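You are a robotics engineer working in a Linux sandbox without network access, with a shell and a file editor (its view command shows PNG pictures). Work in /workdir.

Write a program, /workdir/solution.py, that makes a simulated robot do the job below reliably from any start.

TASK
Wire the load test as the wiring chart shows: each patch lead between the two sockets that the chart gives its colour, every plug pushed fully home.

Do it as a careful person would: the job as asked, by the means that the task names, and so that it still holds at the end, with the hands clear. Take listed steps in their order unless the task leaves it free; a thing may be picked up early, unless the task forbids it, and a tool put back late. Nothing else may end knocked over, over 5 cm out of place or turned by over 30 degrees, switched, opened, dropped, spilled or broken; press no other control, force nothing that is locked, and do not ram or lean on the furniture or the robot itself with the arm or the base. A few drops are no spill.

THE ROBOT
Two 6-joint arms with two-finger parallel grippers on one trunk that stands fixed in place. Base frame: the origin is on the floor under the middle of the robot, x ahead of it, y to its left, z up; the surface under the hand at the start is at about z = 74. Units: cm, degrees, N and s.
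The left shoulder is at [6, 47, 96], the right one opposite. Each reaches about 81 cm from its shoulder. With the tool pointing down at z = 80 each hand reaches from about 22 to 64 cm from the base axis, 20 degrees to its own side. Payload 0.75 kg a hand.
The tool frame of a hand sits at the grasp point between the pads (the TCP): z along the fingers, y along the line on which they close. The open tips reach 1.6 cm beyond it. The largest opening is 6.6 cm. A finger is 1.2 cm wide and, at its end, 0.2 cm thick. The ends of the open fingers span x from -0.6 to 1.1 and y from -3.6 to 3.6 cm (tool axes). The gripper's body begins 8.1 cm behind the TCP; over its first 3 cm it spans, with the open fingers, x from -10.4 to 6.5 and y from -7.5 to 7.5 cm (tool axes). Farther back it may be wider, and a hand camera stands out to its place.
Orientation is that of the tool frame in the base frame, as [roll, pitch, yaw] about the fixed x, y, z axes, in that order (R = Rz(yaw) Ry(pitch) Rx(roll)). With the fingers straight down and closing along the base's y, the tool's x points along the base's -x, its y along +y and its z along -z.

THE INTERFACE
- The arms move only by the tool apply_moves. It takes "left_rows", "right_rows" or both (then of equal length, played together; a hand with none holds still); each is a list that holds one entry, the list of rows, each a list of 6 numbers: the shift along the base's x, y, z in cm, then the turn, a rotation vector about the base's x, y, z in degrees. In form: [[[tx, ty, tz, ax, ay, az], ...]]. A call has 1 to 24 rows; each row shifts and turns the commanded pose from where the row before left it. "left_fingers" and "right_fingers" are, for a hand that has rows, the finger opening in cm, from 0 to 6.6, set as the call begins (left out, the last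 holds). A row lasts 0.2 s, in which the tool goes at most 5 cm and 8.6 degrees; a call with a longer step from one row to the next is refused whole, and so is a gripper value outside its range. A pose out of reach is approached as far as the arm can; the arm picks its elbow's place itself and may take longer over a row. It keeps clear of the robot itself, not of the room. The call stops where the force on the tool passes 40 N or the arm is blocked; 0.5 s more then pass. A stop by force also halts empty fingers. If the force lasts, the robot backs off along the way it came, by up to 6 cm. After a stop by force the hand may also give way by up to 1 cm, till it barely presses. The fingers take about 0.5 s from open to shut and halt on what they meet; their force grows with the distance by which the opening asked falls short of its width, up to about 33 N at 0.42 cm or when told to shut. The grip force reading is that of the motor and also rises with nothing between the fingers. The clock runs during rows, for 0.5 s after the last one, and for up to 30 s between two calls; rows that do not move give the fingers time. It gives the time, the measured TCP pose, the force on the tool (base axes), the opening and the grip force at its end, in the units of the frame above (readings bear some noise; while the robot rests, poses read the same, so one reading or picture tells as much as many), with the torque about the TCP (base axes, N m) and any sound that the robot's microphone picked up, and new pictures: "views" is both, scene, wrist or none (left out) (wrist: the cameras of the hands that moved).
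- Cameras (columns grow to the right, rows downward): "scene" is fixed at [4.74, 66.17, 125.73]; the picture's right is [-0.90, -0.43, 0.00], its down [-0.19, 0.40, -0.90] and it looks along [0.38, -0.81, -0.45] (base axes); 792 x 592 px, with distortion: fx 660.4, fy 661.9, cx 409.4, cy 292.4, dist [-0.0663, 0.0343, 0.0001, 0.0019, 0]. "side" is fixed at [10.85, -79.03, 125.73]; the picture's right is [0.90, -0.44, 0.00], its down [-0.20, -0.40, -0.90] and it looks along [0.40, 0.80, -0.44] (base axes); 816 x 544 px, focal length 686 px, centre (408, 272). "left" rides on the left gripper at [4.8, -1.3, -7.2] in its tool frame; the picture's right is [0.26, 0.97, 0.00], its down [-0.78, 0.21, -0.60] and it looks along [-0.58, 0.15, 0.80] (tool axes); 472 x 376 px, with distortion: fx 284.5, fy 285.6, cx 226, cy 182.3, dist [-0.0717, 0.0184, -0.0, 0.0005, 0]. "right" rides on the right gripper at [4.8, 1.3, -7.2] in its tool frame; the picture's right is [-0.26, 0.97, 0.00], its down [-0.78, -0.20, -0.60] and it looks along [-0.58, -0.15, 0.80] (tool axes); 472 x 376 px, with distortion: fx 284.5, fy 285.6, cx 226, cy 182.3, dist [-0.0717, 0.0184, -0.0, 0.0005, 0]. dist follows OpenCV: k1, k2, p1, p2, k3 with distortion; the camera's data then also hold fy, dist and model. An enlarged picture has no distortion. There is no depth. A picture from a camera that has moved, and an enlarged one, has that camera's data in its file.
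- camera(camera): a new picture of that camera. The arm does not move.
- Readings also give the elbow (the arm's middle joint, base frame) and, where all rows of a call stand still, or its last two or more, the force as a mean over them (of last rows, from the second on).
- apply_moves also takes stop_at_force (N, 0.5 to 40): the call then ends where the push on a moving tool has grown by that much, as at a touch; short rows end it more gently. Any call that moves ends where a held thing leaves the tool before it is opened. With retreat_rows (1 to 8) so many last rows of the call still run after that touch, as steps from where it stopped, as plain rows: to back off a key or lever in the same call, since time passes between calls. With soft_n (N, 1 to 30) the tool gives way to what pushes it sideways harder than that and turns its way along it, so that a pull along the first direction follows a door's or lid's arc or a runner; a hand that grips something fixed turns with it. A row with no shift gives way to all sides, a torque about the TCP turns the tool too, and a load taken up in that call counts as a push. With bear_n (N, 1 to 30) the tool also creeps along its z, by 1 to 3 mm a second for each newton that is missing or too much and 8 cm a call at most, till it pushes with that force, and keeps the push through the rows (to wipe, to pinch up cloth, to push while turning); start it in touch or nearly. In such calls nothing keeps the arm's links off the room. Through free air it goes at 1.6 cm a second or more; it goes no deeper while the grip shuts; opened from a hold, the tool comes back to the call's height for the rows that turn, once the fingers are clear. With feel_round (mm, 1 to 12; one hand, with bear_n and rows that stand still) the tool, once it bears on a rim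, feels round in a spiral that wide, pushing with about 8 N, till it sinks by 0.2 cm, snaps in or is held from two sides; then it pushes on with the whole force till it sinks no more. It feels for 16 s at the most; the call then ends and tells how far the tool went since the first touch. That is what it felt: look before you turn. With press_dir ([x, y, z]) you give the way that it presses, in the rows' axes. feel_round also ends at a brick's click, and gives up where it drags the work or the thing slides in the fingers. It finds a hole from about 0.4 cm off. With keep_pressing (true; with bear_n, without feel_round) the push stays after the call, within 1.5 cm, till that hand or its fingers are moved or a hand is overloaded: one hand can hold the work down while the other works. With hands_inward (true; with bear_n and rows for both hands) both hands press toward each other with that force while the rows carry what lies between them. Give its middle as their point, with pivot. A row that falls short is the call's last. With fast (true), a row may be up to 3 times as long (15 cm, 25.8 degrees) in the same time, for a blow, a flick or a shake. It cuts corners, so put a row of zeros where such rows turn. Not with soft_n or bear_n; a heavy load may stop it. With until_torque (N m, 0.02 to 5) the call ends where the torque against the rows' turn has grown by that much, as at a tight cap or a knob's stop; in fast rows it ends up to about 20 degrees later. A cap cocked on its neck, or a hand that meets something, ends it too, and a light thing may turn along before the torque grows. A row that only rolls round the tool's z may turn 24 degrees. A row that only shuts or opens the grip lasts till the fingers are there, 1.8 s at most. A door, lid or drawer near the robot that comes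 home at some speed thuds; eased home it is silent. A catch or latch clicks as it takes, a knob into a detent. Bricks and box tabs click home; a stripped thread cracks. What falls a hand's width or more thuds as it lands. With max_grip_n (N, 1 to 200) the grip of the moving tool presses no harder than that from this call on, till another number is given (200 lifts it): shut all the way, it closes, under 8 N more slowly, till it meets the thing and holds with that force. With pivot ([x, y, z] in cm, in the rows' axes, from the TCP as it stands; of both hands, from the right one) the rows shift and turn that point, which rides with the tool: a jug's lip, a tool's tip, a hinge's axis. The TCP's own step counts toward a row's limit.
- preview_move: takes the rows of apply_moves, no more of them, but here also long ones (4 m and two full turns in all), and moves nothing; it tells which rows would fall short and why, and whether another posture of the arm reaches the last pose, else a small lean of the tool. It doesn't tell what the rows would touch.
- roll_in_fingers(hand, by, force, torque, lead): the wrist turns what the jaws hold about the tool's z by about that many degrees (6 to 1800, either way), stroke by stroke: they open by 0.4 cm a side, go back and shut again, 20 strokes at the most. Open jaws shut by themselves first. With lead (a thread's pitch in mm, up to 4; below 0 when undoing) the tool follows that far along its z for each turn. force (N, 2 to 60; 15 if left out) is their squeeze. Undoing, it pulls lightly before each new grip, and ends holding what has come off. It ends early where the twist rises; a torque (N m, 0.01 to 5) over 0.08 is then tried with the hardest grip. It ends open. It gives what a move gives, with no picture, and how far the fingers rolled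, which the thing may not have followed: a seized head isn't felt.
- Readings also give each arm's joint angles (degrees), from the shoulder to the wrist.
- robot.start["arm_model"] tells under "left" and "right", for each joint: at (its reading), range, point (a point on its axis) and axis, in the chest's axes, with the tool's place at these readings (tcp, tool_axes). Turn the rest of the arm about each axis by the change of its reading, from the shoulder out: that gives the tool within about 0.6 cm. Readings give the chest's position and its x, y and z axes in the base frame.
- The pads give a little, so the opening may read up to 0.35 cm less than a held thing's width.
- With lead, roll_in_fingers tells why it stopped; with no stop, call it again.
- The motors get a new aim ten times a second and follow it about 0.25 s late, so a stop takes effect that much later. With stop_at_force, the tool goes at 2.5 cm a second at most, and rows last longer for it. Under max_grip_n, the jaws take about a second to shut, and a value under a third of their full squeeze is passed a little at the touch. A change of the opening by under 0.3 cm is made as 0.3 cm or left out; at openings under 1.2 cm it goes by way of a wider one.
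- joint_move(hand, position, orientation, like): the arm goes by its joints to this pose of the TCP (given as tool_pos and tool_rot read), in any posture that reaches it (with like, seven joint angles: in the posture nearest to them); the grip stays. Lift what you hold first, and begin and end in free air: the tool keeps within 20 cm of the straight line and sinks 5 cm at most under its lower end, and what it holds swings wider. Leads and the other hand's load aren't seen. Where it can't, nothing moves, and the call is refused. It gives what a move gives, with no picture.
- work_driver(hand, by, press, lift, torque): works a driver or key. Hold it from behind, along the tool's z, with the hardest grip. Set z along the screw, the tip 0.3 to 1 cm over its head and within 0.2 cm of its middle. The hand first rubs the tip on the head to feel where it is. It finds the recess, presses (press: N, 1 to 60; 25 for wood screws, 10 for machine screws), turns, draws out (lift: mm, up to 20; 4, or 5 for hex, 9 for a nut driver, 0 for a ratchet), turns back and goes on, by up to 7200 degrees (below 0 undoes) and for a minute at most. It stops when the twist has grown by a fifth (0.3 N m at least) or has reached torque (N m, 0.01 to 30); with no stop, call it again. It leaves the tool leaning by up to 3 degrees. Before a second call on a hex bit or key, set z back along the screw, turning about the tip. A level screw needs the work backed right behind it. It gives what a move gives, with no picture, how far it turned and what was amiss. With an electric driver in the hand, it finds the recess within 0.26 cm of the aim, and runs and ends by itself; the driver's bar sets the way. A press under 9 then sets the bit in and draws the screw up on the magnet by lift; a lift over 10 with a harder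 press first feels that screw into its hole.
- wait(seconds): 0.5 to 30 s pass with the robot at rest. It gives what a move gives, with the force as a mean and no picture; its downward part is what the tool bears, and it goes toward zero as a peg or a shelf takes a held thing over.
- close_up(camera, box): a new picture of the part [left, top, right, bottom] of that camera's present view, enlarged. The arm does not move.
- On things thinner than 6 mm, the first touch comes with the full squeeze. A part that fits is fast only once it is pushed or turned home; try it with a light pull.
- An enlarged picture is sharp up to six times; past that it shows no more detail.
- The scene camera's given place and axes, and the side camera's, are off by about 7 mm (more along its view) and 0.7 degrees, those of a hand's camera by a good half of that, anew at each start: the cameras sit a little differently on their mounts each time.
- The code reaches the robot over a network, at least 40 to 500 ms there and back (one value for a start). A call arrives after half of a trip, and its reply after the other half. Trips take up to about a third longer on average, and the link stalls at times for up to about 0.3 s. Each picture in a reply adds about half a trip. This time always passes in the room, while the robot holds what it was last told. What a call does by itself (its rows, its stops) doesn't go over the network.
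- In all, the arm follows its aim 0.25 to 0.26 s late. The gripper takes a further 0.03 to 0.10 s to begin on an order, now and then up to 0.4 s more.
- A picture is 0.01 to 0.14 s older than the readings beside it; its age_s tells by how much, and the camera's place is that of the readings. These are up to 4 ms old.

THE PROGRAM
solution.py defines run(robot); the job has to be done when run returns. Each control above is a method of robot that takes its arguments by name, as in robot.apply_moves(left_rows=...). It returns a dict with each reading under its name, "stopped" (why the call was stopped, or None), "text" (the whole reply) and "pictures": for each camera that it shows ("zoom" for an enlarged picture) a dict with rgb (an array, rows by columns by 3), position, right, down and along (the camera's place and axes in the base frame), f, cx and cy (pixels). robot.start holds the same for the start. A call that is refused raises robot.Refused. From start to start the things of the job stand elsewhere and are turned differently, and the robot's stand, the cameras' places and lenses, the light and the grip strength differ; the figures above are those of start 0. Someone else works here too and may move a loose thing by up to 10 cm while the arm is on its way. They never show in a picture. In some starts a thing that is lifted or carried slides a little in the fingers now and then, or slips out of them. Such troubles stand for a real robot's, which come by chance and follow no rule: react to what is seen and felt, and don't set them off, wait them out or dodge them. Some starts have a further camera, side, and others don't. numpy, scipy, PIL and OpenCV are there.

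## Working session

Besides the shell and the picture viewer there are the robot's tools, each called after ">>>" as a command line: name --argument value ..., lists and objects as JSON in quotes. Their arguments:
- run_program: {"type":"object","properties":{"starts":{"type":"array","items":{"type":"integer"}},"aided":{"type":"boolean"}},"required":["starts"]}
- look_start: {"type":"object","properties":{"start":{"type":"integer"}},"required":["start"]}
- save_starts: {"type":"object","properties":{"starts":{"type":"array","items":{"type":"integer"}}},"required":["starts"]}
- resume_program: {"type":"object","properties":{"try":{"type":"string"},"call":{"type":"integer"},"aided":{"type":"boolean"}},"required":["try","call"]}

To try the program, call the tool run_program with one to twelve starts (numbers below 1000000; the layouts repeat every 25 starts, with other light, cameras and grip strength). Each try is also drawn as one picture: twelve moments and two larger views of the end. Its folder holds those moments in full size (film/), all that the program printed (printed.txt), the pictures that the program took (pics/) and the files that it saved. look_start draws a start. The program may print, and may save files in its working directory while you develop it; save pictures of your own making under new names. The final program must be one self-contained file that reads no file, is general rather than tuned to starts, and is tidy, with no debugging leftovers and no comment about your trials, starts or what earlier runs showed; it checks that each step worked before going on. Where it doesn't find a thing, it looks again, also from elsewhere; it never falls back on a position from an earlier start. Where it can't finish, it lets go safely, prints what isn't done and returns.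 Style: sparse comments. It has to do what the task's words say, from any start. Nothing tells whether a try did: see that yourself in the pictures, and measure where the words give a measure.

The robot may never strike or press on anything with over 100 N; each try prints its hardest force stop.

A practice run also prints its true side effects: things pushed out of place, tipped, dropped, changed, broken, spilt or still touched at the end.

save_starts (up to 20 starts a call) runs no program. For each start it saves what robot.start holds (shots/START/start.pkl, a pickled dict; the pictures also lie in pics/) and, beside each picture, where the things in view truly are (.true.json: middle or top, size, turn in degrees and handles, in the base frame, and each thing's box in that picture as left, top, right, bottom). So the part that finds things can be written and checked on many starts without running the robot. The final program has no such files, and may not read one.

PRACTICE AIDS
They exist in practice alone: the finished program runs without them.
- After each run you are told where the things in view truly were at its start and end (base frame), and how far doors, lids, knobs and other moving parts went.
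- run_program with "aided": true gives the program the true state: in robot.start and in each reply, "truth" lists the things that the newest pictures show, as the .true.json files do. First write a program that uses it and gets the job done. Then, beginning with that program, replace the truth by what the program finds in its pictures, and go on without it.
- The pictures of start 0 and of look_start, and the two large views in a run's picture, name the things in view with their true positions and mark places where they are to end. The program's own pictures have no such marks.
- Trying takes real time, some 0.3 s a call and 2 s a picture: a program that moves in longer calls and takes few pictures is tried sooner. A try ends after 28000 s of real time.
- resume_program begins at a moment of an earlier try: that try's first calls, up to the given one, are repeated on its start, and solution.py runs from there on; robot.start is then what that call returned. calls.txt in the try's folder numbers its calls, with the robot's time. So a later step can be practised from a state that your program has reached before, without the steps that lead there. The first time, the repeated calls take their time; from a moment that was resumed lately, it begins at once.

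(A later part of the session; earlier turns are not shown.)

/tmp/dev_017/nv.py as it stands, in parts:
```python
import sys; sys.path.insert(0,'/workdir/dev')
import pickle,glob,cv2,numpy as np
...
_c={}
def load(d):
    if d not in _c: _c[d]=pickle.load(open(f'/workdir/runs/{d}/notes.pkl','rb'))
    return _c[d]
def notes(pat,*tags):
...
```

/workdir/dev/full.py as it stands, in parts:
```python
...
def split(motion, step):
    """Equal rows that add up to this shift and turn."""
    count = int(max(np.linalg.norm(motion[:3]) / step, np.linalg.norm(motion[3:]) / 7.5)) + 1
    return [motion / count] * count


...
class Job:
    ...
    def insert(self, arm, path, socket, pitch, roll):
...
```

>>> run_program --starts '[0,8,9,10,11,12]' --aided true

```text
start 0: the program ran to its end; ended at 832 s after 346 calls; force stops 2, the hardest at 41 N; side effects: none; picture: runs/021_start0/film.png
truly, at the start (base frame, cm): yellow patch lead middle [24.7, 12.9, 74.5]; yellow patch plug middle [32.5, 20.7, 74.6], turned -57.0 degrees; yellow patch plug middle [35.3, 16.7, 74.6], turned -60.0 degrees; red patch lead middle [26.1, 13.2, 74.2]; red patch plug middle [36.9, 10.1, 74.6], turned -119.0 degrees; red patch plug middle [34.5, 6.0, 74.6], turned -116.0 degrees; green patch lead middle [35.1, 3.1, 74.3]; green patch plug middle [46.5, 5.6, 74.6], turned -84.0 degrees; green patch plug middle [45.4, 1.4, 74.6], turned -88.0 degrees; black patch lead middle [37.3, -6.7, 74.3]; black patch plug middle [48.5, -7.6, 74.6], turned -105.0 degrees; black patch plug middle [47.1, -12.2, 74.6], turned -108.0 degrees; blue patch lead middle [32.9, -30.1, 74.3]; blue patch plug middle [43.7, -27.4, 74.6], turned -89.0 degrees; blue patch plug middle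 [43.9, -32.2, 74.6], turned -89.0 degrees; mains adapter box middle [39.1, -37.5, 76.0], turned -6.0 degrees
truly, at the end (base frame, cm): yellow patch lead middle [41.4, 7.4, 76.1]; yellow patch plug middle [50.9, 16.8, 78.0], turned -89.0 degrees; yellow patch plug middle [50.9, -1.4, 78.0], turned -91.0 degrees; red patch lead middle [40.5, 15.5, 76.1]; red patch plug middle [50.9, 21.2, 78.0], turned -90.0 degrees; red patch plug middle [50.9, 9.7, 78.0], turned -90.0 degrees; green patch lead middle [40.2, -18.0, 76.1]; green patch plug middle [50.9, -14.6, 78.0], turned -90.0 degrees; green patch plug middle [50.9, -21.0, 78.0], turned -90.0 degrees; black patch lead middle [40.5, -0.1, 76.2]; black patch plug middle [50.9, 5.3, 78.0], turned -90.0 degrees; black patch plug middle [50.9, -5.8, 78.0], turned -90.0 degrees; blue patch lead middle [40.7, -17.9, 76.5]; blue patch plug middle [50.9, -10.2, 78.0], turned -90.0 degrees; blue patch plug middle [51.0, -25.4, 78.0], turned -90.0 degrees; long thumb nut middle [34.1, 50.6, 79.6], turned -90.0 degrees
truly, parts that move: shipping carton left bottom flap turns from 90 (shut) to 0 (open) degrees: 0 at the start, 0 to 0 on the way, 0 at the end
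All leads are wired as the chart shows.
{'yellow': 1, 3: 1, 'blue': 1, 1: 1} {'yellow': 1, 'blue': 1}

start 8: the program ran to its end; ended at 646 s after 252 calls; force stops 0; side effects: none; picture: runs/021_start8/film.png
truly, at the start (base frame, cm): yellow patch lead middle [29.7, 19.5, 74.3]; yellow patch plug middle [40.6, 22.2, 74.6], turned -86.0 degrees; yellow patch plug middle [40.5, 18.7, 74.6], turned -85.0 degrees; red patch lead middle [29.4, 15.3, 74.4]; red patch plug middle [40.2, 12.9, 74.6], turned -113.0 degrees; red patch plug middle [38.6, 9.3, 74.6], turned -112.0 degrees; green patch lead middle [36.1, -7.4, 74.3]; green patch plug middle [44.5, 0.0, 74.6], turned -61.0 degrees; green patch plug middle [46.8, -4.2, 74.6], turned -61.0 degrees; black patch lead middle [29.4, -12.7, 74.4]; black patch plug middle [40.3, -10.9, 74.6], turned -92.0 degrees; black patch plug middle [40.4, -15.9, 74.6], turned -95.0 degrees; blue patch lead middle [35.5, -31.9, 74.3]; blue patch plug middle [43.9, -24.6, 74.6], turned -60.0 degrees; blue patch plug middle [46.3, -28.8, 74.6], turned -60.0 degrees; mains adapter box middle [39.1, -37.5, 76.0], turned -6.0 degrees
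truly, at the end (base frame, cm): yellow patch lead middle [41.4, 7.5, 76.1]; yellow patch plug middle [50.9, 16.8, 78.0], turned -90.0 degrees; yellow patch plug middle [50.9, -1.4, 78.0], turned -90.0 degrees; red patch lead middle [41.0, 15.5, 77.2]; red patch plug middle [50.8, 21.2, 78.0], turned 90.0 degrees; red patch plug middle [50.9, 9.7, 78.0], turned 91.0 degrees; green patch lead middle [40.2, -18.0, 76.3]; green patch plug middle [50.9, -14.6, 78.0], turned -90.0 degrees; green patch plug middle [50.9, -21.0, 78.0], turned -90.0 degrees; black patch lead middle [40.4, -0.5, 76.3]; black patch plug middle [50.9, 5.3, 78.0], turned -90.0 degrees; black patch plug middle [50.9, -5.8, 78.0], turned -90.0 degrees; blue patch lead middle [40.8, -17.5, 76.2]; blue patch plug middle [50.9, -10.2, 78.0], turned -90.0 degrees; blue patch plug middle [50.9, -25.4, 78.0], turned -89.0 degrees; long thumb nut middle [34.1, 50.6, 79.6], turned -90.0 degrees
truly, parts that move: shipping carton left bottom flap turns from 90 (shut) to 0 (open) degrees: 0 at the start, 0 to 0 on the way, 0 at the end
All leads are wired as the chart shows.
{'red': 0.3, 'black': 1} {'black': 1}

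start 9: the program ran to its end; ended at 954 s after 385 calls; force stops 0; side effects: none; picture: runs/021_start9/film.png
truly, at the start (base frame, cm): yellow patch lead middle [33.5, 26.0, 74.3]; yellow patch plug middle [43.9, 21.9, 74.6], turned -124.0 degrees; yellow patch plug middle [41.1, 17.9, 74.6], turned -124.0 degrees; red patch lead middle [26.2, 5.1, 74.5]; red patch plug middle [35.7, 11.3, 74.6], turned -71.0 degrees; red patch plug middle [37.0, 6.7, 74.6], turned -65.0 degrees; green patch lead middle [32.9, -0.7, 74.4]; green patch plug middle [44.1, -1.4, 74.6], turned -103.0 degrees; green patch plug middle [42.7, -6.0, 74.6], turned -106.0 degrees; black patch lead middle [29.2, -11.7, 74.3]; black patch plug middle [40.4, -10.8, 74.6], turned -98.0 degrees; black patch plug middle [39.7, -15.5, 74.6], turned -98.0 degrees; blue patch lead middle [24.9, -20.6, 74.3]; blue patch plug middle [36.0, -19.0, 74.6], turned -94.0 degrees; blue patch plug middle [35.7, -23.8, 74.6], turned -94.0 degrees; burnt power module middle [34.1, 39.0, 74.9], turned -84.0 degrees
truly, at the end (base frame, cm): yellow patch lead middle [41.4, 8.6, 77.0]; yellow patch plug middle [50.9, -1.4, 78.0], turned 90.0 degrees; yellow patch plug middle [50.9, 16.8, 78.0], turned 90.0 degrees; red patch lead middle [42.2, 13.7, 78.4]; red patch plug middle [50.9, 21.2, 78.0], turned -90.0 degrees; red patch plug middle [50.9, 9.7, 78.0], turned -90.0 degrees; green patch lead middle [40.3, -17.1, 76.1]; green patch plug middle [50.9, -14.6, 78.0], turned -90.0 degrees; green patch plug middle [50.9, -21.0, 78.0], turned -90.0 degrees; black patch lead middle [40.4, -0.4, 76.4]; black patch plug middle [50.9, 5.3, 78.0], turned -90.0 degrees; black patch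 plug middle [50.9, -5.8, 78.0], turned -90.0 degrees; blue patch lead middle [40.7, -17.8, 76.5]; blue patch plug middle [50.9, -10.2, 78.0], turned -89.0 degrees; blue patch plug middle [50.9, -25.4, 78.0], turned -91.0 degrees; long thumb nut middle [34.1, 50.6, 79.6], turned -90.0 degrees
truly, parts that move: shipping carton left bottom flap turns from 90 (shut) to 0 (open) degrees: 0 at the start, 0 to 0 on the way, 0 at the end
All leads are wired as the chart shows.
{'yellow': 4.3, 'red': 1, 'blue': 1, 'black': 2} {'red': 1, 'yellow': 2, 'blue': 1, 'black': 2}

start 10: the program ran to its end; ended at 1321 s after 520 calls; force stops 0; side effects: none; picture: runs/021_start10/film.png
truly, at the start (base frame, cm): yellow patch lead middle [35.0, 18.0, 74.3]; yellow patch plug middle [44.8, 23.3, 74.6], turned -75.0 degrees; yellow patch plug middle [46.1, 18.6, 74.6], turned -75.0 degrees; red patch lead middle [30.0, 6.3, 74.3]; red patch plug middle [40.2, 10.9, 74.6], turned -78.0 degrees; red patch plug middle [41.2, 6.2, 74.6], turned -78.0 degrees; green patch lead middle [33.8, -5.8, 74.3]; green patch plug middle [42.7, 1.0, 74.6], turned -65.0 degrees; green patch plug middle [44.7, -3.4, 74.6], turned -65.0 degrees; black patch lead middle [32.6, -12.8, 74.4]; black patch plug middle [43.3, -9.7, 74.6], turned -83.0 degrees; black patch plug middle [43.7, -14.2, 74.6], turned -92.0 degrees; blue patch lead middle [34.9, -16.9, 74.3]; blue patch plug middle [44.9, -21.9, 74.6], turned -129.0 degrees; blue patch plug middle [41.9, -25.7, 74.6], turned -128.0 degrees; burnt power module middle [34.1, 39.0, 74.9], turned -84.0 degrees
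truly, at the end (base frame, cm): yellow patch lead middle [42.4, 9.0, 76.9]; yellow patch plug middle [50.9, 16.8, 78.0], turned -90.0 degrees; yellow patch plug middle [50.9, -1.4, 78.0], turned -90.0 degrees; red patch lead middle [40.5, 15.5, 76.1]; red patch plug middle [50.9, 21.2, 78.0], turned -90.0 degrees; red patch plug middle [50.9, 9.7, 78.0], turned -90.0 degrees; green patch lead middle [40.3, -17.0, 76.3]; green patch plug middle [50.9, -14.6, 78.0], turned -90.0 degrees; green patch plug middle [50.9, -21.0, 78.0], turned -90.0 degrees; black patch lead middle [40.5, 0.8, 76.2]; black patch plug middle [50.9, 5.3, 78.0], turned -90.0 degrees; black patch plug middle [50.9, -5.8, 78.0], turned -90.0 degrees; blue patch lead middle [41.0, -17.8, 75.8]; blue patch plug middle [50.9, -10.2, 78.0], turned -90.0 degrees; blue patch plug middle [50.9, -25.4, 78.0], turned -90.0 degrees; long thumb nut middle [34.1, 50.6, 79.6], turned -90.0 degrees
truly, parts that move: shipping carton left bottom flap turns from 90 (shut) to 0 (open) degrees: 0 at the start, 0 to 0 on the way, 0 at the end
All leads are wired as the chart shows.
{'black': 6, 'blue': 1, 'green': 7.3} {'black': 2, 'green': 2}

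start 11: the program ran to its end; ended at 1155 s after 433 calls; force stops 0; side effects: none; picture: runs/021_start11/film.png
truly, at the start (base frame, cm): yellow patch lead middle [28.0, 5.8, 74.3]; yellow patch plug middle [37.2, 12.0, 74.6], turned -69.0 degrees; yellow patch plug middle [39.0, 7.5, 74.6], turned -69.0 degrees; red patch lead middle [36.6, 4.3, 74.2]; red patch plug middle [47.0, 8.7, 74.6], turned -103.0 degrees; red patch plug middle [45.9, 4.0, 74.6], turned -103.0 degrees; green patch lead middle [33.3, -8.3, 74.3]; green patch plug middle [44.2, -5.4, 74.6], turned -88.0 degrees; green patch plug middle [44.3, -10.2, 74.6], turned -88.0 degrees; black patch lead middle [34.4, -20.2, 74.3]; black patch plug middle [44.9, -16.5, 74.6], turned -83.0 degrees; black patch plug middle [45.5, -21.2, 74.6], turned -83.0 degrees; blue patch lead middle [32.6, -38.2, 74.3]; blue patch plug middle [43.7, -36.8, 74.6], turned -96.0 degrees; blue patch plug middle [43.3, -41.6, 74.6], turned -96.0 degrees; mains adapter box middle [39.1, -47.5, 76.0], turned -6.0 degrees
truly, at the end (base frame, cm): yellow patch lead middle [43.1, -2.2, 77.1]; yellow patch plug middle [50.9, -11.4, 78.0], turned -91.0 degrees; yellow patch plug middle [50.9, 6.8, 78.0], turned -90.0 degrees; red patch lead middle [41.3, 3.1, 76.1]; red patch plug middle [50.9, 11.2, 78.0], turned -90.0 degrees; red patch plug middle [50.9, -0.3, 78.0], turned -90.0 degrees; green patch lead middle [43.7, -31.7, 78.7]; green patch plug middle [50.9, -24.6, 78.0], turned -90.0 degrees; green patch plug middle [50.9, -31.0, 78.0], turned -90.0 degrees; black patch lead middle [40.5, -10.3, 76.0]; black patch plug middle [50.9, -4.7, 78.0], turned -90.0 degrees; black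 patch plug middle [50.9, -15.8, 78.0], turned -90.0 degrees; blue patch lead middle [40.7, -27.9, 76.5]; blue patch plug middle [50.9, -20.2, 78.0], turned -90.0 degrees; blue patch plug middle [50.9, -35.4, 78.0], turned -90.0 degrees; module cooler middle [34.1, 45.0, 78.8], turned -90.0 degrees
All leads are wired as the chart shows.
{'yellow': 3, 'blue': 1} {'yellow': 1, 'blue': 1}

start 12: the program ran to its end; ended at 806 s after 315 calls; force stops 0; side effects: none; picture: runs/021_start12/film.png
truly, at the start (base frame, cm): yellow patch lead middle [28.7, 17.2, 74.3]; yellow patch plug middle [39.8, 19.4, 74.6], turned -88.0 degrees; yellow patch plug middle [39.5, 14.6, 74.6], turned -93.0 degrees; red patch lead middle [27.3, 8.7, 74.3]; red patch plug middle [38.5, 10.9, 74.6], turned -88.0 degrees; red patch plug middle [37.9, 6.2, 74.6], turned -93.0 degrees; green patch lead middle [28.4, 1.6, 74.3]; green patch plug middle [39.6, 0.8, 74.6], turned -107.0 degrees; green patch plug middle [38.2, -3.8, 74.6], turned -106.0 degrees; black patch lead middle [35.3, -6.8, 74.3]; black patch plug middle [46.4, -5.5, 74.6], turned -96.0 degrees; black patch plug middle [45.9, -10.3, 74.6], turned -96.0 degrees; blue patch lead middle [35.2, -23.7, 74.3]; blue patch plug middle [45.4, -19.0, 74.6], turned -78.0 degrees; blue patch plug middle [46.4, -23.7, 74.6], turned -78.0 degrees; mains adapter box middle [39.1, -37.5, 76.0], turned -6.0 degrees
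truly, at the end (base frame, cm): yellow patch lead middle [41.3, 7.7, 76.0]; yellow patch plug middle [50.9, 16.8, 78.0], turned -90.0 degrees; yellow patch plug middle [50.9, -1.4, 78.0], turned -90.0 degrees; red patch lead middle [40.5, 15.5, 76.1]; red patch plug middle [50.9, 21.2, 78.0], turned -90.0 degrees; red patch plug middle [50.9, 9.7, 78.0], turned -90.0 degrees; green patch lead middle [44.1, -12.8, 77.4]; green patch plug middle [50.9, -14.6, 78.0], turned -90.0 degrees; green patch plug middle [50.9, -21.0, 78.0], turned -90.0 degrees; black patch lead middle [42.2, -3.5, 77.0]; black patch plug middle [50.9, -5.8, 78.0], turned 91.0 degrees; black patch plug middle [50.9, 5.3, 78.0], turned 91.0 degrees; blue patch lead middle [43.9, -13.5, 77.7]; blue patch plug middle [50.9, -10.2, 78.0], turned -90.0 degrees; blue patch plug middle [50.9, -25.3, 78.0], turned -91.0 degrees; long thumb nut middle [34.0, 50.6, 79.6], turned -90.0 degrees
truly, parts that move: shipping carton left bottom flap turns from 90 (shut) to 0 (open) degrees: 0 at the start, 0 to 0 on the way, 0 at the end
All leads are wired as the chart shows.
{'yellow': 2, 'red': 1, 'blue': 1} {'red': 1, 'blue': 1}
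```

```bash
cd /workdir; cat > dev/sm.py <<'E'
import sys; sys.path.insert(0,'/workdir/dev')
import nv
from nv import *
only='-a' not in sys.argv
for run in sorted(r for p in sys.argv[1:] for r in glob.glob('/workdir/runs/'+p)):
    d=run.split('/')[-1]; L=[]; s=''; bad=False; ok=0; aims=0
    for n in notes(d)+[dict(tag='state',n=0)]:
        t=n['tag']
        if t=='state':
            if s and (bad or not only): L.append(s)
            elif 'P' in s: ok+=1
            s=''; bad=False; n0=n['n']; aims=0; continue
        if t in('search','chart') : continue
        if not s: s='%d'%n0
        if t=='wire': s+=' %s(%.1f %.0f,%.0f,%.0f) s%s %s %s'%(n['colour'][:3],*n['plug'],n['socket'],n['arm'].name[0],','.join(map(str,n['grip']+[n['roll']])))
        if t=='way' and (n['cost']>.5 or n['spanned']): s+=' way%.1f/%.1f%s'%(n['cost'],n['along'],'S'*n['spanned'])
        if t=='grip' and not .99<n['arm'].width<1.1: s+=' w%.2f'%n['arm'].width
        if t=='aim': s+=' a'+('%.0f'%(100*n['seen']) if n['seen']<.65 else '')+('h%.0f'%(100*n['share']) if n['share']<.4 else '')+('>%.1f'%n['ahead'] if not -.1<n['ahead']<1.4 else '')
        if t=='missed': s+=' miss%.2f'%n['depth']; bad=True
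        if t=='pushed': s+=' P%d%s'%(n['load'],'+-'[not n['heard']]); bad|=not n['heard']
        if t=='trouble': s+=' !!'+n['text'].replace('the ','').replace(' plug','')[:44]; bad=True
        if t=='draw': s+=' D%.1f'%n['merit']+('(%.0f,%.0f>%.0f,%.0f)'%(*n['way'][1][:2],*n['way'][3][:2]) if n['way'] else ''); bad=True
        if t=='inspect' and (n['gap']>-.0 or n['clear']<.55): s+=' I%d:%.2f,%.2f'%(n['socket'],n['gap'],n['clear']); bad=True
    print('==',d,'clean',ok); print('\n'.join(L)); nv._c.clear()
E
python3 dev/sm.py '021*' | cut -c1-200
```

```text
== 021_start0 clean 4
56 yel(1.0 32,20,33) s1 l 25,0,0,0 a a miss0.34 a a P18+
86 yel(0.7 50,18,30) s4 l 25,0,0,-20 way1.5/0.0 !!something is in way of yellow D2.5(34,14>31,25)
127 red(0.9 37,10,-27) s0 l 25,0,0,0 a a miss0.01 a a a P20+
177 bla(0.8 48,-8,-11) s3 r 25,0,0,20 a a P20-
198 I3:0.44,0.74 P18+
211 bla(0.8 46,-11,-43) s5 r 25,0,0,0 a a miss0.20 a a a miss0.13 a a P18+
246 blu(0.9 43,-28,1) s6 r 25,0,0,0 a a miss-0.07 a a a P18+
274 blu(0.8 43,-31,-58) s9 r 25,0,0,0 way0.3/0.0S !!other leads lie too near blue D2.6(35,-14>30,-4)
285 blu(0.9 31,-17,-96) s9 r 25,0,0,0 way0.5/0.0 a a P20+ I1:0.08,0.91
316 I1:0.08,0.91 P24-
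== 021_start10 clean 8
45 red(0.9 42,7,-56) s2 l 25,0,0,0 a a miss0.09 a P20+
69 bla(0.8 43,-9,8) s3 r 25,0,0,25 a46h26>1.7 !!plug sits badly in fingers
82 blu(0.9 42,-24,-37) s9 r 25,0,0,0 a54h31 !!plug sits badly in fingers
95 gre(0.8 45,-3,26) s8 r 25,0,0,0 a52 !!plug sits badly in fingers
149 gre(0.9 41,-20,-31) s8 r 25,0,0,0 way1.1/0.5 a46h28 !!plug sits badly in fingers
185 bla(0.6 47,-0,4) s3 l 25,-5,0,0 way1.6/-4.0S !!other leads lie too near black D2.2(34,-3>30,1)
203 bla(0.6 44,3,18) s3 l 25,-5,0,0 way4.2/-3.5S !!other leads lie too near black D1.8(34,-6>30,-10) D1.8(34,-6>30,-10)
215 gre(0.7 44,-15,-49) s8 r 25,0,0,0 !!green is not where it was
216 bla(0.9 43,0,21) s3 l 25,-5,0,0 way1.2/-3.5 a50>1.8 !!plug sits badly in fingers
232 blu(1.0 42,-28,-14) s9 r 25,0,0,0 a58 a62h38 ah26 miss0.46 ah17 a a ah31 P20+
290 gre(0.8 40,-16,-62) s8 r 25,0,0,0 a56h21 a56h25 a54>1.4 a50>1.6 !!plug sits badly in fingers
310 bla(0.7 43,4,42) s3 l 25,-5,0,0 way1.7/-4.0 !!plug has slipped out of fingers
324 gre(0.8 42,-18,-57) s8 r 25,0,0,0 a52 a54 a48h16 a52h24 a58 a50 !!pin cannot be lined up
349 bla(0.6 46,2,27) s3 l 25,-10,0,0 way1.3/-3.5 a60>1.9 !!plug sits badly in fingers
366 gre(0.8 44,9,49) s7 r 25,0,0,0 way0.9/2.5S !!other leads lie too near green D2.6(33,-5>25,-13)
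400 gre(0.9 39,-19,-21) s8 r 25,0,0,0 way3.6/0.5S !!other leads lie too near green D2.6(28,-4>25,6)
416 gre(0.9 36,-10,-33) s8 r 25,0,0,0 a48 a54h30 miss0.22 a50h15 a54 a56 a52h28 a52h39 a52h37 !!pin cannot be lined up
== 021_start11 clean 7
97 yel(0.9 38,8,30) s4 r 25,5,0,0 a a miss-0.03 a a P20+
128 yel(0.9 37,9,80) s1 l 25,0,0,0 a a miss-0.07 a a miss0.03 a a miss0.04 a a miss0.14 !!pin does not find hole
168 yel(0.7 43,6,44) s1 l 25,-5,0,0 way1.1/3.0S !!other leads lie too near yellow D2.4(34,-8>30,-15)
180 yel(0.9 39,-1,57) s1 l 15,-10,0,-5 a a miss0.02 a a miss0.13 a a a miss-0.02 a a a miss0.18 !!pin does not find hole
228 yel(0.9 45,-10,-27) s1 r 25,0,0,25 a a a miss0.10 a a a miss0.11 a a a miss-0.03 a a a P18+
335 blu(0.9 42,-40,-61) s9 r 25,0,0,0 way0.4/0.0S !!other leads lie too near blue D2.6(35,-23>30,-13)
346 blu(0.7 35,-26,-78) s9 r 25,0,0,0 way0.5/0.0S a a P20+ I4:0.31,0.30
393 yel(0.9 43,2,-33) s4 r 25,10,0,0 a a miss-0.28 a a P18+
== 021_start12 clean 7
55 yel(0.9 39,19,2) s1 l 25,0,0,0 a a56 !!plug sits badly in fingers
70 red(0.9 38,11,3) s0 l 25,0,0,0 way2.2/0.0 !!other leads lie too near red D2.4(33,6>25,-2)
82 yel(0.9 41,18,1) s1 l 25,0,0,0 a a miss-0.11 a a P20+
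109 yel(0.9 46,10,-22) s4 l 25,0,0,-15 a a miss0.07 a a54 !!plug sits badly in fingers
209 blu(0.9 44,-20,3) s6 r 25,0,0,0 way3.8/1.0 !!other leads lie too near blue D-inf(43,-27>41,-23) D2.1(34,-23>30,-16)
240 bla(0.7 37,-9,93) s3 r 25,0,0,20 a a miss0.19 a a a P18+
273 bla(0.7 46,-18,-2) s5 r 25,0,0,0 a a miss0.13 a a a P20+
== 021_start8 clean 8
93 red(0.9 38,9,-18) s2 l 25,0,0,0 !!red is not where it was
114 red(0.7 40,8,-78) s2 l 25,0,0,0 a a miss0.15 a a P18+
159 bla(0.7 39,-14,-70) s5 r 25,0,0,0 way0.3/-1.0S !!other leads lie too near black D2.4(33,2>30,12)
216 blu(0.9 45,-28,-45) s9 r 25,0,0,0 a a a P20+ I0:0.03,0.89
== 021_start9 clean 10
54 yel(0.9 41,18,-35) s4 l 20,0,0,-20 a a miss0.14 a a a miss0.10 a a a miss0.01 a a a miss0.13 !!pin does not find hole
123 red(0.8 40,-10,-102) s2 l 25,0,12,0 !!something is in way of red D1.6(40,-1>36,6) D2.3(37,8>29,16)
163 yel(0.9 38,16,-15) s1 l 25,0,0,0 !!yellow is not where it was
164 yel(0.9 39,17,-14) s1 l 25,0,0,0 way0.7/1.5S !!other leads lie too near yellow D2.8(28,20>25,10)
196 blu(0.8 42,-17,39) s6 r 20,0,0,0 way0.8/2.5S !!other leads lie too near blue D2.4(34,-26>29,-24)
226 !!a black is not to be seen D2.7(25,-15>25,-26)
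244 !!a black is not to be seen D2.7(31,-17>26,-8)
305 yel(0.7 36,13,28) s1 l 25,0,0,0 way0.9/-3.5S a>2.6 !!plug sits badly in fingers
322 yel(0.6 45,15,-30) s1 l 25,0,0,0 !!yellow is not where it was D2.9(36,22>25,19)
```

```bash
cd /workdir; ls; ls dev; wc -l dev/p*_*.py; cat dev/build.py; cat solution.py
```

```text
dev
pics
runs
shots
solution.py
start0
v
__pycache__
ba.py
build.py
fitk.py
full.py
geo.py
kin.py
lib.py
mont.py
nv.py
p1_base.py
p2_plugs.py
p3_held.py
p4_hand.py
p5_job.py
plot.py
rec.py
sm.py
sum.sh
truth.py
vis.py
wrap_full.py
wrap_resume.py
  398 dev/p1_base.py
   89 dev/p2_plugs.py
  114 dev/p3_held.py
  100 dev/p4_hand.py
  503 dev/p5_job.py
 1204 total
import glob,sys
def source(): return '\n\n\n'.join(open(f).read().strip('\n') for f in sorted(glob.glob('/workdir/dev/p[0-9]_*.py')))+'\n'
if __name__=='__main__':
    open(sys.argv[1] if len(sys.argv)>1 else '/workdir/dev/full.py','w').write(source())
import sys; sys.path.insert(0,'/workdir/dev')
import full,rec
class Dev(full.Job):
    note=rec.note
    def __init__(s,robot): super().__init__(robot); robot.job=s
def run(robot):
    R=rec.Rec(robot); full.Job=Dev
    try: full.run(R)
    finally: print({k:v for k,v in R.job.failures.items() if type(k)!=tuple},dict(R.job.draws)); rec.save(R)
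```

```bash
cd /workdir; cat dev/p1_base.py
```

```text
"""Wire the load test: read the chart, then plug each lead into its two sockets."""
from collections import Counter
from itertools import permutations, product

import cv2
import numpy as np
from scipy.optimize import least_squares
from scipy.spatial.transform import Rotation as Rot

COLOURS = ('red', 'yellow', 'green', 'blue', 'black')
SOCKETS = 2 * len(COLOURS)
TABLE, PANEL = 74.0, 52.0
RING_R, HOLE_R = 0.8, 0.235
BARREL_R, PIN_R = 0.59, 0.2
SHOULDER, PIN_ROOT, PIN_TIP = 1.33, 1.5, 3.1
X, Y, Z = np.eye(3)

JOINTS = [0, 1, 3, 4, 5, 6]
PLAY = np.radians([0.2, 0.7, 0.5, 0.15, 0.2, 0.1])
STIFFNESS = np.degrees([1.33, 4.0, 5.0, 0.93, 1.8, 0.5]) * 100
OFFSET_SPREAD = np.radians([0.9, 0.35, 0.35, 2.5, 1.5, 2.3])
OPEN = 6.6


class Failed(Exception):
    """A step did not work; the caller may try it another way."""


class Moved(Failed):
    """A plug no longer lies where it was seen."""


class Hindered(Failed):
    """Other leads hide a plug or keep the fingers from it."""


def unit(v):
    return v / np.sqrt(np.einsum('...i,...i', v, v))[..., None]


def heading(yaw):
    yaw = np.radians(yaw)
    return np.stack([np.cos(yaw), np.sin(yaw), np.zeros_like(yaw)], -1)


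def attitude(yaw=0.0, pitch=0.0, roll=0.0):
    """Fingers down, leaning forward by pitch, rolled about the heading."""
    return Rot.from_euler('ZXY', [yaw, roll, 180 - pitch], degrees=True)


def split(motion, step):
    """Equal rows that add up to this shift and turn."""
    count = int(max(np.linalg.norm(motion[:3]) / step, np.linalg.norm(motion[3:]) / 7.5)) + 1
    return [motion / count] * count


def climb(score, start, steps, shrinks=(1, 0.4, 0.15)):
    """Coarse-to-fine grid search; score takes many trials at once."""
    grid = np.array(list(product(range(-2, 3), repeat=len(start)))) * steps
    best = np.array(start, float)
    for shrink in shrinks:
        trials = best + grid * shrink
        values = score(trials, shrink)
        best = trials[values.argmax()]
    return best, values.max()


class Arm:
    """One arm, moved and located by its calibrated kinematics."""

    def __init__(self, robot, name):
        self.robot, self.name = robot, name
        self.side = 1 if name == 'left' else -1
        model, chest = robot.start['arm_model'][name], np.array(robot.start['chest position'])
        self.rest = np.radians(model['at'])[JOINTS]
        self.points = np.array(model['point'])[JOINTS] + chest
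        self.axes = unit(np.array(model['axis'])[JOINTS])
        self.tool = np.array(model['tcp']) + chest, Rot.from_matrix(np.array(model['tool_axes']).T).as_matrix()
        self.offsets, self.slack, self.lead = np.zeros((3, 6))
        self.mount, self.panel_error, self.table = np.zeros(3), 0.35, TABLE
        self.touched = self.parked = self.snapped = False
        self.read(robot.start)

    def read(self, reply):
        self.reply = reply
        self.q = np.radians(reply[self.name + '_joint angles'])[JOINTS]
        self.width = reply[self.name + '_width']
        self.force = np.array(reply.get(self.name + '_mean force', reply[self.name + '_ft_force']))
        self.reading = (np.array(reply[self.name + '_tool_pos']),
                        Rot.from_euler('xyz', reply[self.name + '_tool_rot'], degrees=True))
        self.pos, self.rot = self.true_pose(self.q, *self.reading)

    def forward(self, q):
        turn, shift, points, axes = np.eye(3), np.zeros(3), [], []
        for point, axis, step in zip(self.points, self.axes,
                                     Rot.from_rotvec(self.axes * (q - self.rest)[:, None]).as_matrix()):
            points.append(turn @ point + shift)
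            axes.append(turn @ axis)
            shift = shift + turn @ (point - step @ point)
            turn = turn @ step
        pos = turn @ self.tool[0] + shift
        return pos, turn @ self.tool[1], np.vstack([np.cross(axes, pos - points).T, np.transpose(axes)])

    def error(self, q, offsets=None):
        """Shift and turn from the read pose to the true one."""
        p0, r0, _ = self.forward(q)
        p1, r1, _ = self.forward(q + (self.offsets if offsets is None else offsets))
        return p1 - p0, Rot.from_matrix(r1 @ r0.T)

    def true_pose(self, q, pos, rot):
        shift, turn = self.error(q)
        return pos + shift, turn * rot

    def joint_change(self, start, shift, turn):
        """How the joints move when the tool shifts and turns along a straight line."""
        q, weights = start.copy(), np.array([1, 1, 1, 20, 20, 20])
        p0, r0, _ = self.forward(q)
        count = int(max(np.linalg.norm(shift) / 2, np.linalg.norm(turn) / 0.05)) + 1
        for part in np.r_[np.linspace(0, 1, count + 1)[1:], 1, 1]:
            p, r, jac = self.forward(q)
            miss = np.r_[p0 + shift * part - p, (Rot.from_rotvec(turn * part) * Rot.from_matrix(r0 @ r.T)).as_rotvec()]
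            jac = jac * weights[:, None]
            q += np.linalg.solve(jac.T @ jac + 0.3 * np.eye(6), jac.T @ (miss * weights))
        return q - start

    def posture(self, pos, rot):
        """Share of the arm's full stretch, and the wrist's bend (degrees) in the arm's plane and across it."""
        shoulder, elbow, wrist = self.points[[1, 2, 4]]
        upper, lower = np.linalg.norm(elbow - shoulder), np.linalg.norm(wrist - elbow)
        along = rot.apply(Z)
        span = pos - along * np.linalg.norm(self.tool[0] - wrist) - shoulder
        length, out = np.linalg.norm(span), unit(span * [1, 1, 0])
        forearm = np.arcsin(span[2] / length) - np.arccos(
            min(1.0, (length ** 2 + lower ** 2 - upper ** 2) / (2 * length * lower)))
        return (length / (upper + lower), np.degrees(forearm - np.arctan2(along[2], along @ out)),
                np.degrees(np.arcsin(np.cross(out, along)[2])))

    def send(self, rows, fingers=None, look=False, **options):
        rows = np.asarray(rows, float).tolist()
        if fingers is not None:
            options[self.name + '_fingers'] = fingers
        while rows:
            count = len(rows) if len(rows) <= 24 else 12
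            options[self.name + '_rows'], rows = [rows[:count]], rows[count:]
            self.read(self.robot.apply_moves(views='wrist' if look and not rows else 'none', **options))
            self.snapped |= 'snap' in self.reply.get('heard', '')
            if self.reply['stopped']:
                break
        return not self.reply['stopped']

    def move(self, *path, step=4.0, rest=1, **options):
        """Along straight lines through true poses (place, attitude), taking up the play of the joints."""
        q, (pos, rot), rows = self.q, self.reading, []
        for place, aim in path:
            here, facing = self.true_pose(q, pos, rot)
            change = self.joint_change(q, place - here, (aim * facing.inv()).as_rotvec())
            lean = np.tanh(change / np.radians(0.2))
            slack = PLAY * lean + np.clip(self.slack, -PLAY, PLAY) * (1 - np.abs(lean))
            extra = self.forward(q + change)[2] @ slack - self.forward(q)[2] @ self.slack
            q, self.slack = q + change, slack
            shift, turn = self.error(q)
            leg = np.r_[place - shift - pos, (turn.inv() * aim * rot.inv()).as_rotvec()] + extra
            pos, rot = place - shift, turn.inv() * aim
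            rows += split(np.r_[leg[:3], np.degrees(leg[3:])], step)
        return self.send(rows + [np.zeros(6)] * rest, **options)

    def grip(self, width, look=False):
        return self.send(np.zeros((4, 6)), width, look)

    def holds(self):
        return 0.85 < self.width < 1.25

    def bear(self, *forces, advance=0.0):
        """Lead the hand so far that the soft joints push a held plug with these forces in turn."""
        q, (pos, rot, jac) = self.q, self.forward(self.q)
        lever = jac[:3] + np.cross(jac[3:].T, rot @ [-1.5, 0, 2.3]).T
        rows = split(np.r_[advance * X, 0, 0, 0], 0.25) if advance else []
        for force in forces:
            ahead, turned, _ = self.forward(q + lever.T @ force / STIFFNESS)
            lead = np.r_[ahead - pos, Rot.from_matrix(turned @ rot.T).as_rotvec(degrees=True)]
            rows += split(lead - self.lead, 0.45 if np.any(force) else 1.5)
            self.lead = lead
        done = self.send(rows + [np.zeros(6)] * 2)
        self.lead = self.lead * done
        self.slack = (self.slack + q + self.joint_change(q, advance * X, np.zeros(3)) - self.q) * done

    def view(self):
        pictures = self.reply['pictures'] if self.name in self.reply['pictures'] else self.robot.camera(camera=self.name)['pictures']
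        return View(self, pictures[self.name])

    def zoom(self, points, margin):
        """An enlarged picture that holds these points."""
        size = np.array(self.robot.start['pictures'][self.name]['rgb'].shape[1::-1])
        lens = self.robot.start['pictures'][self.name]
        wide = View(self, lens, self.camera_pose())
        uv = wide.project(points)
        half = size * min(max((np.ptp(uv, axis=0) / 2 + margin) / size), 0.5)
        middle = np.clip((uv.min(0) + uv.max(0)) / 2, half, size - half)
        reply = self.robot.close_up(camera=self.name, box=np.r_[middle - half, middle + half].tolist())
        return View(self, reply['pictures']['zoom'])

    def camera_pose(self):
        start = self.robot.start
        picture = start['pictures'][self.name]
        turn = self.reading[1] * Rot.from_euler('xyz', start[self.name + '_tool_rot'], degrees=True).inv()
        return (self.reading[0] + turn.apply(np.subtract(picture['position'], start[self.name + '_tool_pos'])),
                turn.apply([picture[k] for k in ('right', 'down', 'along')]))


class View:
    """A wrist picture with its camera at the calibrated place."""

    def __init__(self, arm, picture, pose=None):
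        self.arm, self.rgb = arm, picture['rgb']
        self.f = np.array([picture['f'], picture.get('fy', picture['f'])])
        self.centre = np.array([picture['cx'], picture['cy']])
        self.k1, self.k2 = picture.get('dist', (0, 0))[:2]
        self.clear = np.ones(self.rgb.shape[:2], np.float32)
        pos, axes = pose or (picture['position'], [picture[k] for k in ('right', 'down', 'along')])
        self.taken = arm.q, arm.reading, np.array(pos), Rot.from_matrix(np.transpose(axes))
        self.place()

    def place(self, offsets=None):
        q, (tcp, rot), pos, axes = self.taken
        shift, turn = self.arm.error(q, offsets)
        self.tcp, self.rot = tcp + shift, turn * rot
        self.pos = self.tcp + turn.apply(pos - tcp) + self.rot.apply(self.arm.mount)
        self.axes = (turn * axes).as_matrix()

    def project(self, points):
        c = (np.asarray(points) - self.pos) @ self.axes
        n = c[..., :2] / np.maximum(c[..., 2:], 1e-3)
        r2 = np.minimum((n * n).sum(-1, keepdims=True), 2.0)
        return n * (1 + self.k1 * r2 + self.k2 * r2 * r2) * self.f + self.centre

    def hit(self, pixels, axis, value):
        """Where the rays of these pixels meet the plane on which coordinate axis has that value."""
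        n = bent = (np.asarray(pixels, float) - self.centre) / self.f
        for _ in range(5):
            r2 = (n * n).sum(-1, keepdims=True)
            n = bent / (1 + self.k1 * r2 + self.k2 * r2 * r2)
        ray = np.concatenate([n, np.ones_like(n[..., :1])], -1) @ self.axes.T
        return self.pos + ray * ((value - self.pos[axis]) / ray[..., axis:axis + 1])

    def sample(self, image, points):
        uv = self.project(points).astype(np.float32)
        return cv2.remap(image, uv[..., 0], uv[..., 1], cv2.INTER_LINEAR)


def plane_grid(origin, across, down, width, height, scale):
    i, j = np.meshgrid(np.arange(int(width * scale)), np.arange(int(height * scale)))
    return origin + (i[..., None] * across + j[..., None] * down) / scale


def peaks(score, least, gap):
    top = (score >= cv2.dilate(score, np.ones((gap, gap), np.uint8))) & (score > least)
    top[[0, -1]] = top[:, [0, -1]] = False
    return np.argwhere(top)


def subpixel(score, j, i):
    def offset(a, b, c):
        return 0.5 * (a - c) / min(a - 2 * b + c, -1e-9)
    return np.array([i + offset(*score[j, i - 1:i + 2]), j + offset(*score[j - 1:j + 2, i])])


def correlate(image, template, support):
    t = (template - template[support].mean()) * support
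    box = support.astype(np.float32) / support.sum()
    mean = cv2.filter2D(image, -1, box)
    spread = np.sqrt(np.maximum(cv2.filter2D(image * image, -1, box) - mean * mean, 25))
    return cv2.filter2D(image, -1, (t / np.sqrt((t * t).sum() * support.sum())).astype(np.float32)) / spread


def find_rings(view, panel_x):
    """Pixels of the socket rings that lie in one row, from left to right."""
    scale, origin = 10, np.array([panel_x, 55, TABLE + 16])
    gray = view.sample(view.rgb.astype(np.float32).mean(2), plane_grid(origin, -Y, -Z, 110, 24, scale))
    blur = scale * np.linalg.norm(view.pos - [panel_x, view.pos[1], TABLE]) / view.f[0]
    radius = np.hypot(*np.mgrid[-14:15, -14:15]) / scale
    score = np.zeros_like(gray)
    for size in (0.77, 0.94, 1.12):
        ring = ((radius < RING_R * size) & (radius > HOLE_R * size)).astype(np.float32)
        score = np.maximum(score, correlate(gray, cv2.GaussianBlur(ring, (0, 0), blur), radius < 1.23 * size))
    found = []
    for j, i in peaks(score, 0.7, 15):
        patch = gray[j - 14:j + 15, i - 14:i + 15]
        if patch.shape == radius.shape:
            inner, outer = patch[(radius > 0.35) & (radius < 0.55)], patch[(radius > 1.05) & (radius < 1.3)]
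            if np.median(inner) > 1.5 * np.median(outer) and np.percentile(outer, 5) > 0:
                found.append(subpixel(score, j, i) / scale)
    found = np.array(sorted(found, key=lambda p: p[0])).reshape(-1, 2)
    row = found[:0]
    for k, a in enumerate(found):
        for b in found[k + 1:]:
            d = unit(b - a)
            near = np.abs((found - a) @ [d[1], -d[0]]) < 0.3
            if abs(d[1]) < 0.25 and near.sum() > len(row):
                row = found[near]
    return view.project(origin - row @ [Y, Z])


def match_row(view, pixels, sockets, doubt):
    """Which socket each ring is, from the pattern of their gaps; None if that is not clear."""
    if len(pixels) < 2:
        return None
    seen, known = view.hit(pixels, 0, sockets[:, 0].mean())[:, 1], sockets[:, 1]
    fits = []
    for i in range(len(known)):
        for j in range(i + len(seen) - 1, len(known)):
            stretch = (known[j] - known[i]) / (seen[-1] - seen[0])
            mapped = known[i] + stretch * (seen - seen[0])
            index = np.abs(mapped[:, None] - known).argmin(1)
            cost = (((mapped - known[index]) / 0.35) ** 2).sum() + (np.log(stretch) / (0.03 * doubt)) ** 2
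            fits.append((cost + ((mapped - seen).mean() / doubt) ** 2, tuple(index)))
    fits.sort()
    if fits and fits[0][0] < 25 and not any(c < fits[0][0] + 6 and k != fits[0][1] for c, k in fits):
        return np.array(fits[0][1])
    return None


def fit_rig(arms, sightings, sockets):
    """Socket places that explain all ring sightings; sets the joint offsets of the arms as well."""
    def places(p):
        y = p[15:]
        return np.c_[p[12] + p[14] * (y - y.mean()), y, np.full(len(y), p[13])]

    def misfit(p):
        out = [p[:12], p[14:15] / 0.02]
        for view, pixels, index in sightings:
            offsets = p[:12].reshape(2, 6)[arms.index(view.arm)] * OFFSET_SPREAD
            view.place(offsets)
            out.append((view.project(places(p)[index]) - pixels).ravel() * 2 / np.sqrt(len(index)))
            out.append((view.tcp - view.taken[1][0]) / 1.5)
        return np.concatenate(out)

    first = np.r_[np.concatenate([arm.offsets / OFFSET_SPREAD for arm in arms]),
                  sockets[:, 0].mean(), sockets[:, 2].mean(), 0, sockets[:, 1]]
    p = least_squares(misfit, first, loss='soft_l1', ftol=1e-4).x
    for arm, offsets in zip(arms, p[:12].reshape(2, 6)):
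        arm.offsets = offsets * OFFSET_SPREAD
        arm.read(arm.reply)
    return places(p)


def calibrate_fingers(arm, views):
    """Find what the open fingers hide, and from their tips where the camera really sits."""
    brightest = cv2.GaussianBlur(np.max([v.rgb for v in views], 0).max(2), (0, 0), 1)
    labels = cv2.connectedComponents((brightest < 0.5 * np.median(brightest[:60])).astype(np.uint8))[1]
    view, fingers, corners, tips = views[0], np.zeros(labels.shape, bool), [], []
    for side in (-1, 1):
        tip, inward, shank = view.tcp + view.rot.apply(
            [[0.6, side * OPEN / 2, 1.6], [1.6, side * (OPEN / 2 - 1), 1.6], [0.6, side * (OPEN / 2 + 0.8), -0.5]])
        u, v = view.project(shank).astype(int)
        near = labels[v - 15:v + 15, u - 15:u + 15]
        if not near.any():
            raise Failed('the fingers are not seen')
        finger = labels == np.bincount(near[near > 0]).argmax()
        pixels = np.argwhere(finger)[:, ::-1]
        pixels = pixels[np.linalg.norm(pixels - view.project(tip), axis=1) < 45]
        way = unit(view.project(inward) - view.project(tip))
        corners.append(pixels[np.argsort(pixels @ way)[-3:]].mean(0) + 1.5 * way)
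        tips.append(tip)
        fingers |= finger

    def misfit(mount):
        return np.r_[(view.project(tips - view.rot.apply(mount)) - corners).ravel(), mount / 0.5]

    arm.mount = arm.mount + least_squares(misfit, np.zeros(3)).x
    arm.clear = 1 - cv2.dilate(fingers.astype(np.float32), np.ones((7, 7), np.uint8))
    for view in views:
        view.place()


def read_chart(view, middle):
    """Lead colours of the sockets from left to right: lines across the chart that cut ten wires vote on them."""
    scale, votes = 10, Counter()
    hues = {'red': (1, 0, 0), 'yellow': (1, 0.8, 0), 'green': (0, 1, 0.4), 'blue': (0, 0.35, 1)}
    for tilt in (-0.04, -0.02, 0, 0.02, 0.04):
        grid = plane_grid(middle + [15, 30, 24 - 30 * tilt], tilt * Z - Y, -Z, 60, 28, scale)
        flat = cv2.GaussianBlur(view.sample(view.rgb.astype(np.float32), grid), (0, 0), 0.8)
        paper = cv2.morphologyEx(flat, cv2.MORPH_CLOSE, np.ones((1, 13), np.uint8)) + 1
        tint = flat / paper
        ink = (tint.min(2) < 0.7) & (paper.min(2) > 0.6 * np.percentile(paper.min(2), 95))
        for row, marks in zip(tint, ink):
            ends = np.flatnonzero(np.diff(np.r_[0, marks, 0])).reshape(-1, 2)
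            names = []
            for a, b in ends:
                c = row[a + row[a:b].min(1).argmin()]
                hue = (c - c.min()) / (np.ptp(c) + 1e-6)
                names.append('black' if np.ptp(c) < 0.25 * (1 - c.min())
                             else min(hues, key=lambda name: np.linalg.norm(hue - hues[name])))
            for k in range(len(names) - SOCKETS + 1):
                gaps = np.diff(ends[k:k + SOCKETS].mean(1))
                if sorted(names[k:k + SOCKETS]) == sorted(COLOURS * 2) and gaps.max() < 2.2 * gaps.min():
                    votes[tuple(names[k:k + SOCKETS])] += 1
    (wiring, count), (_, rival) = (votes.most_common(2) + [(None, 0)] * 2)[:2]
    return wiring if count >= 4 + 2 * rival else None
```

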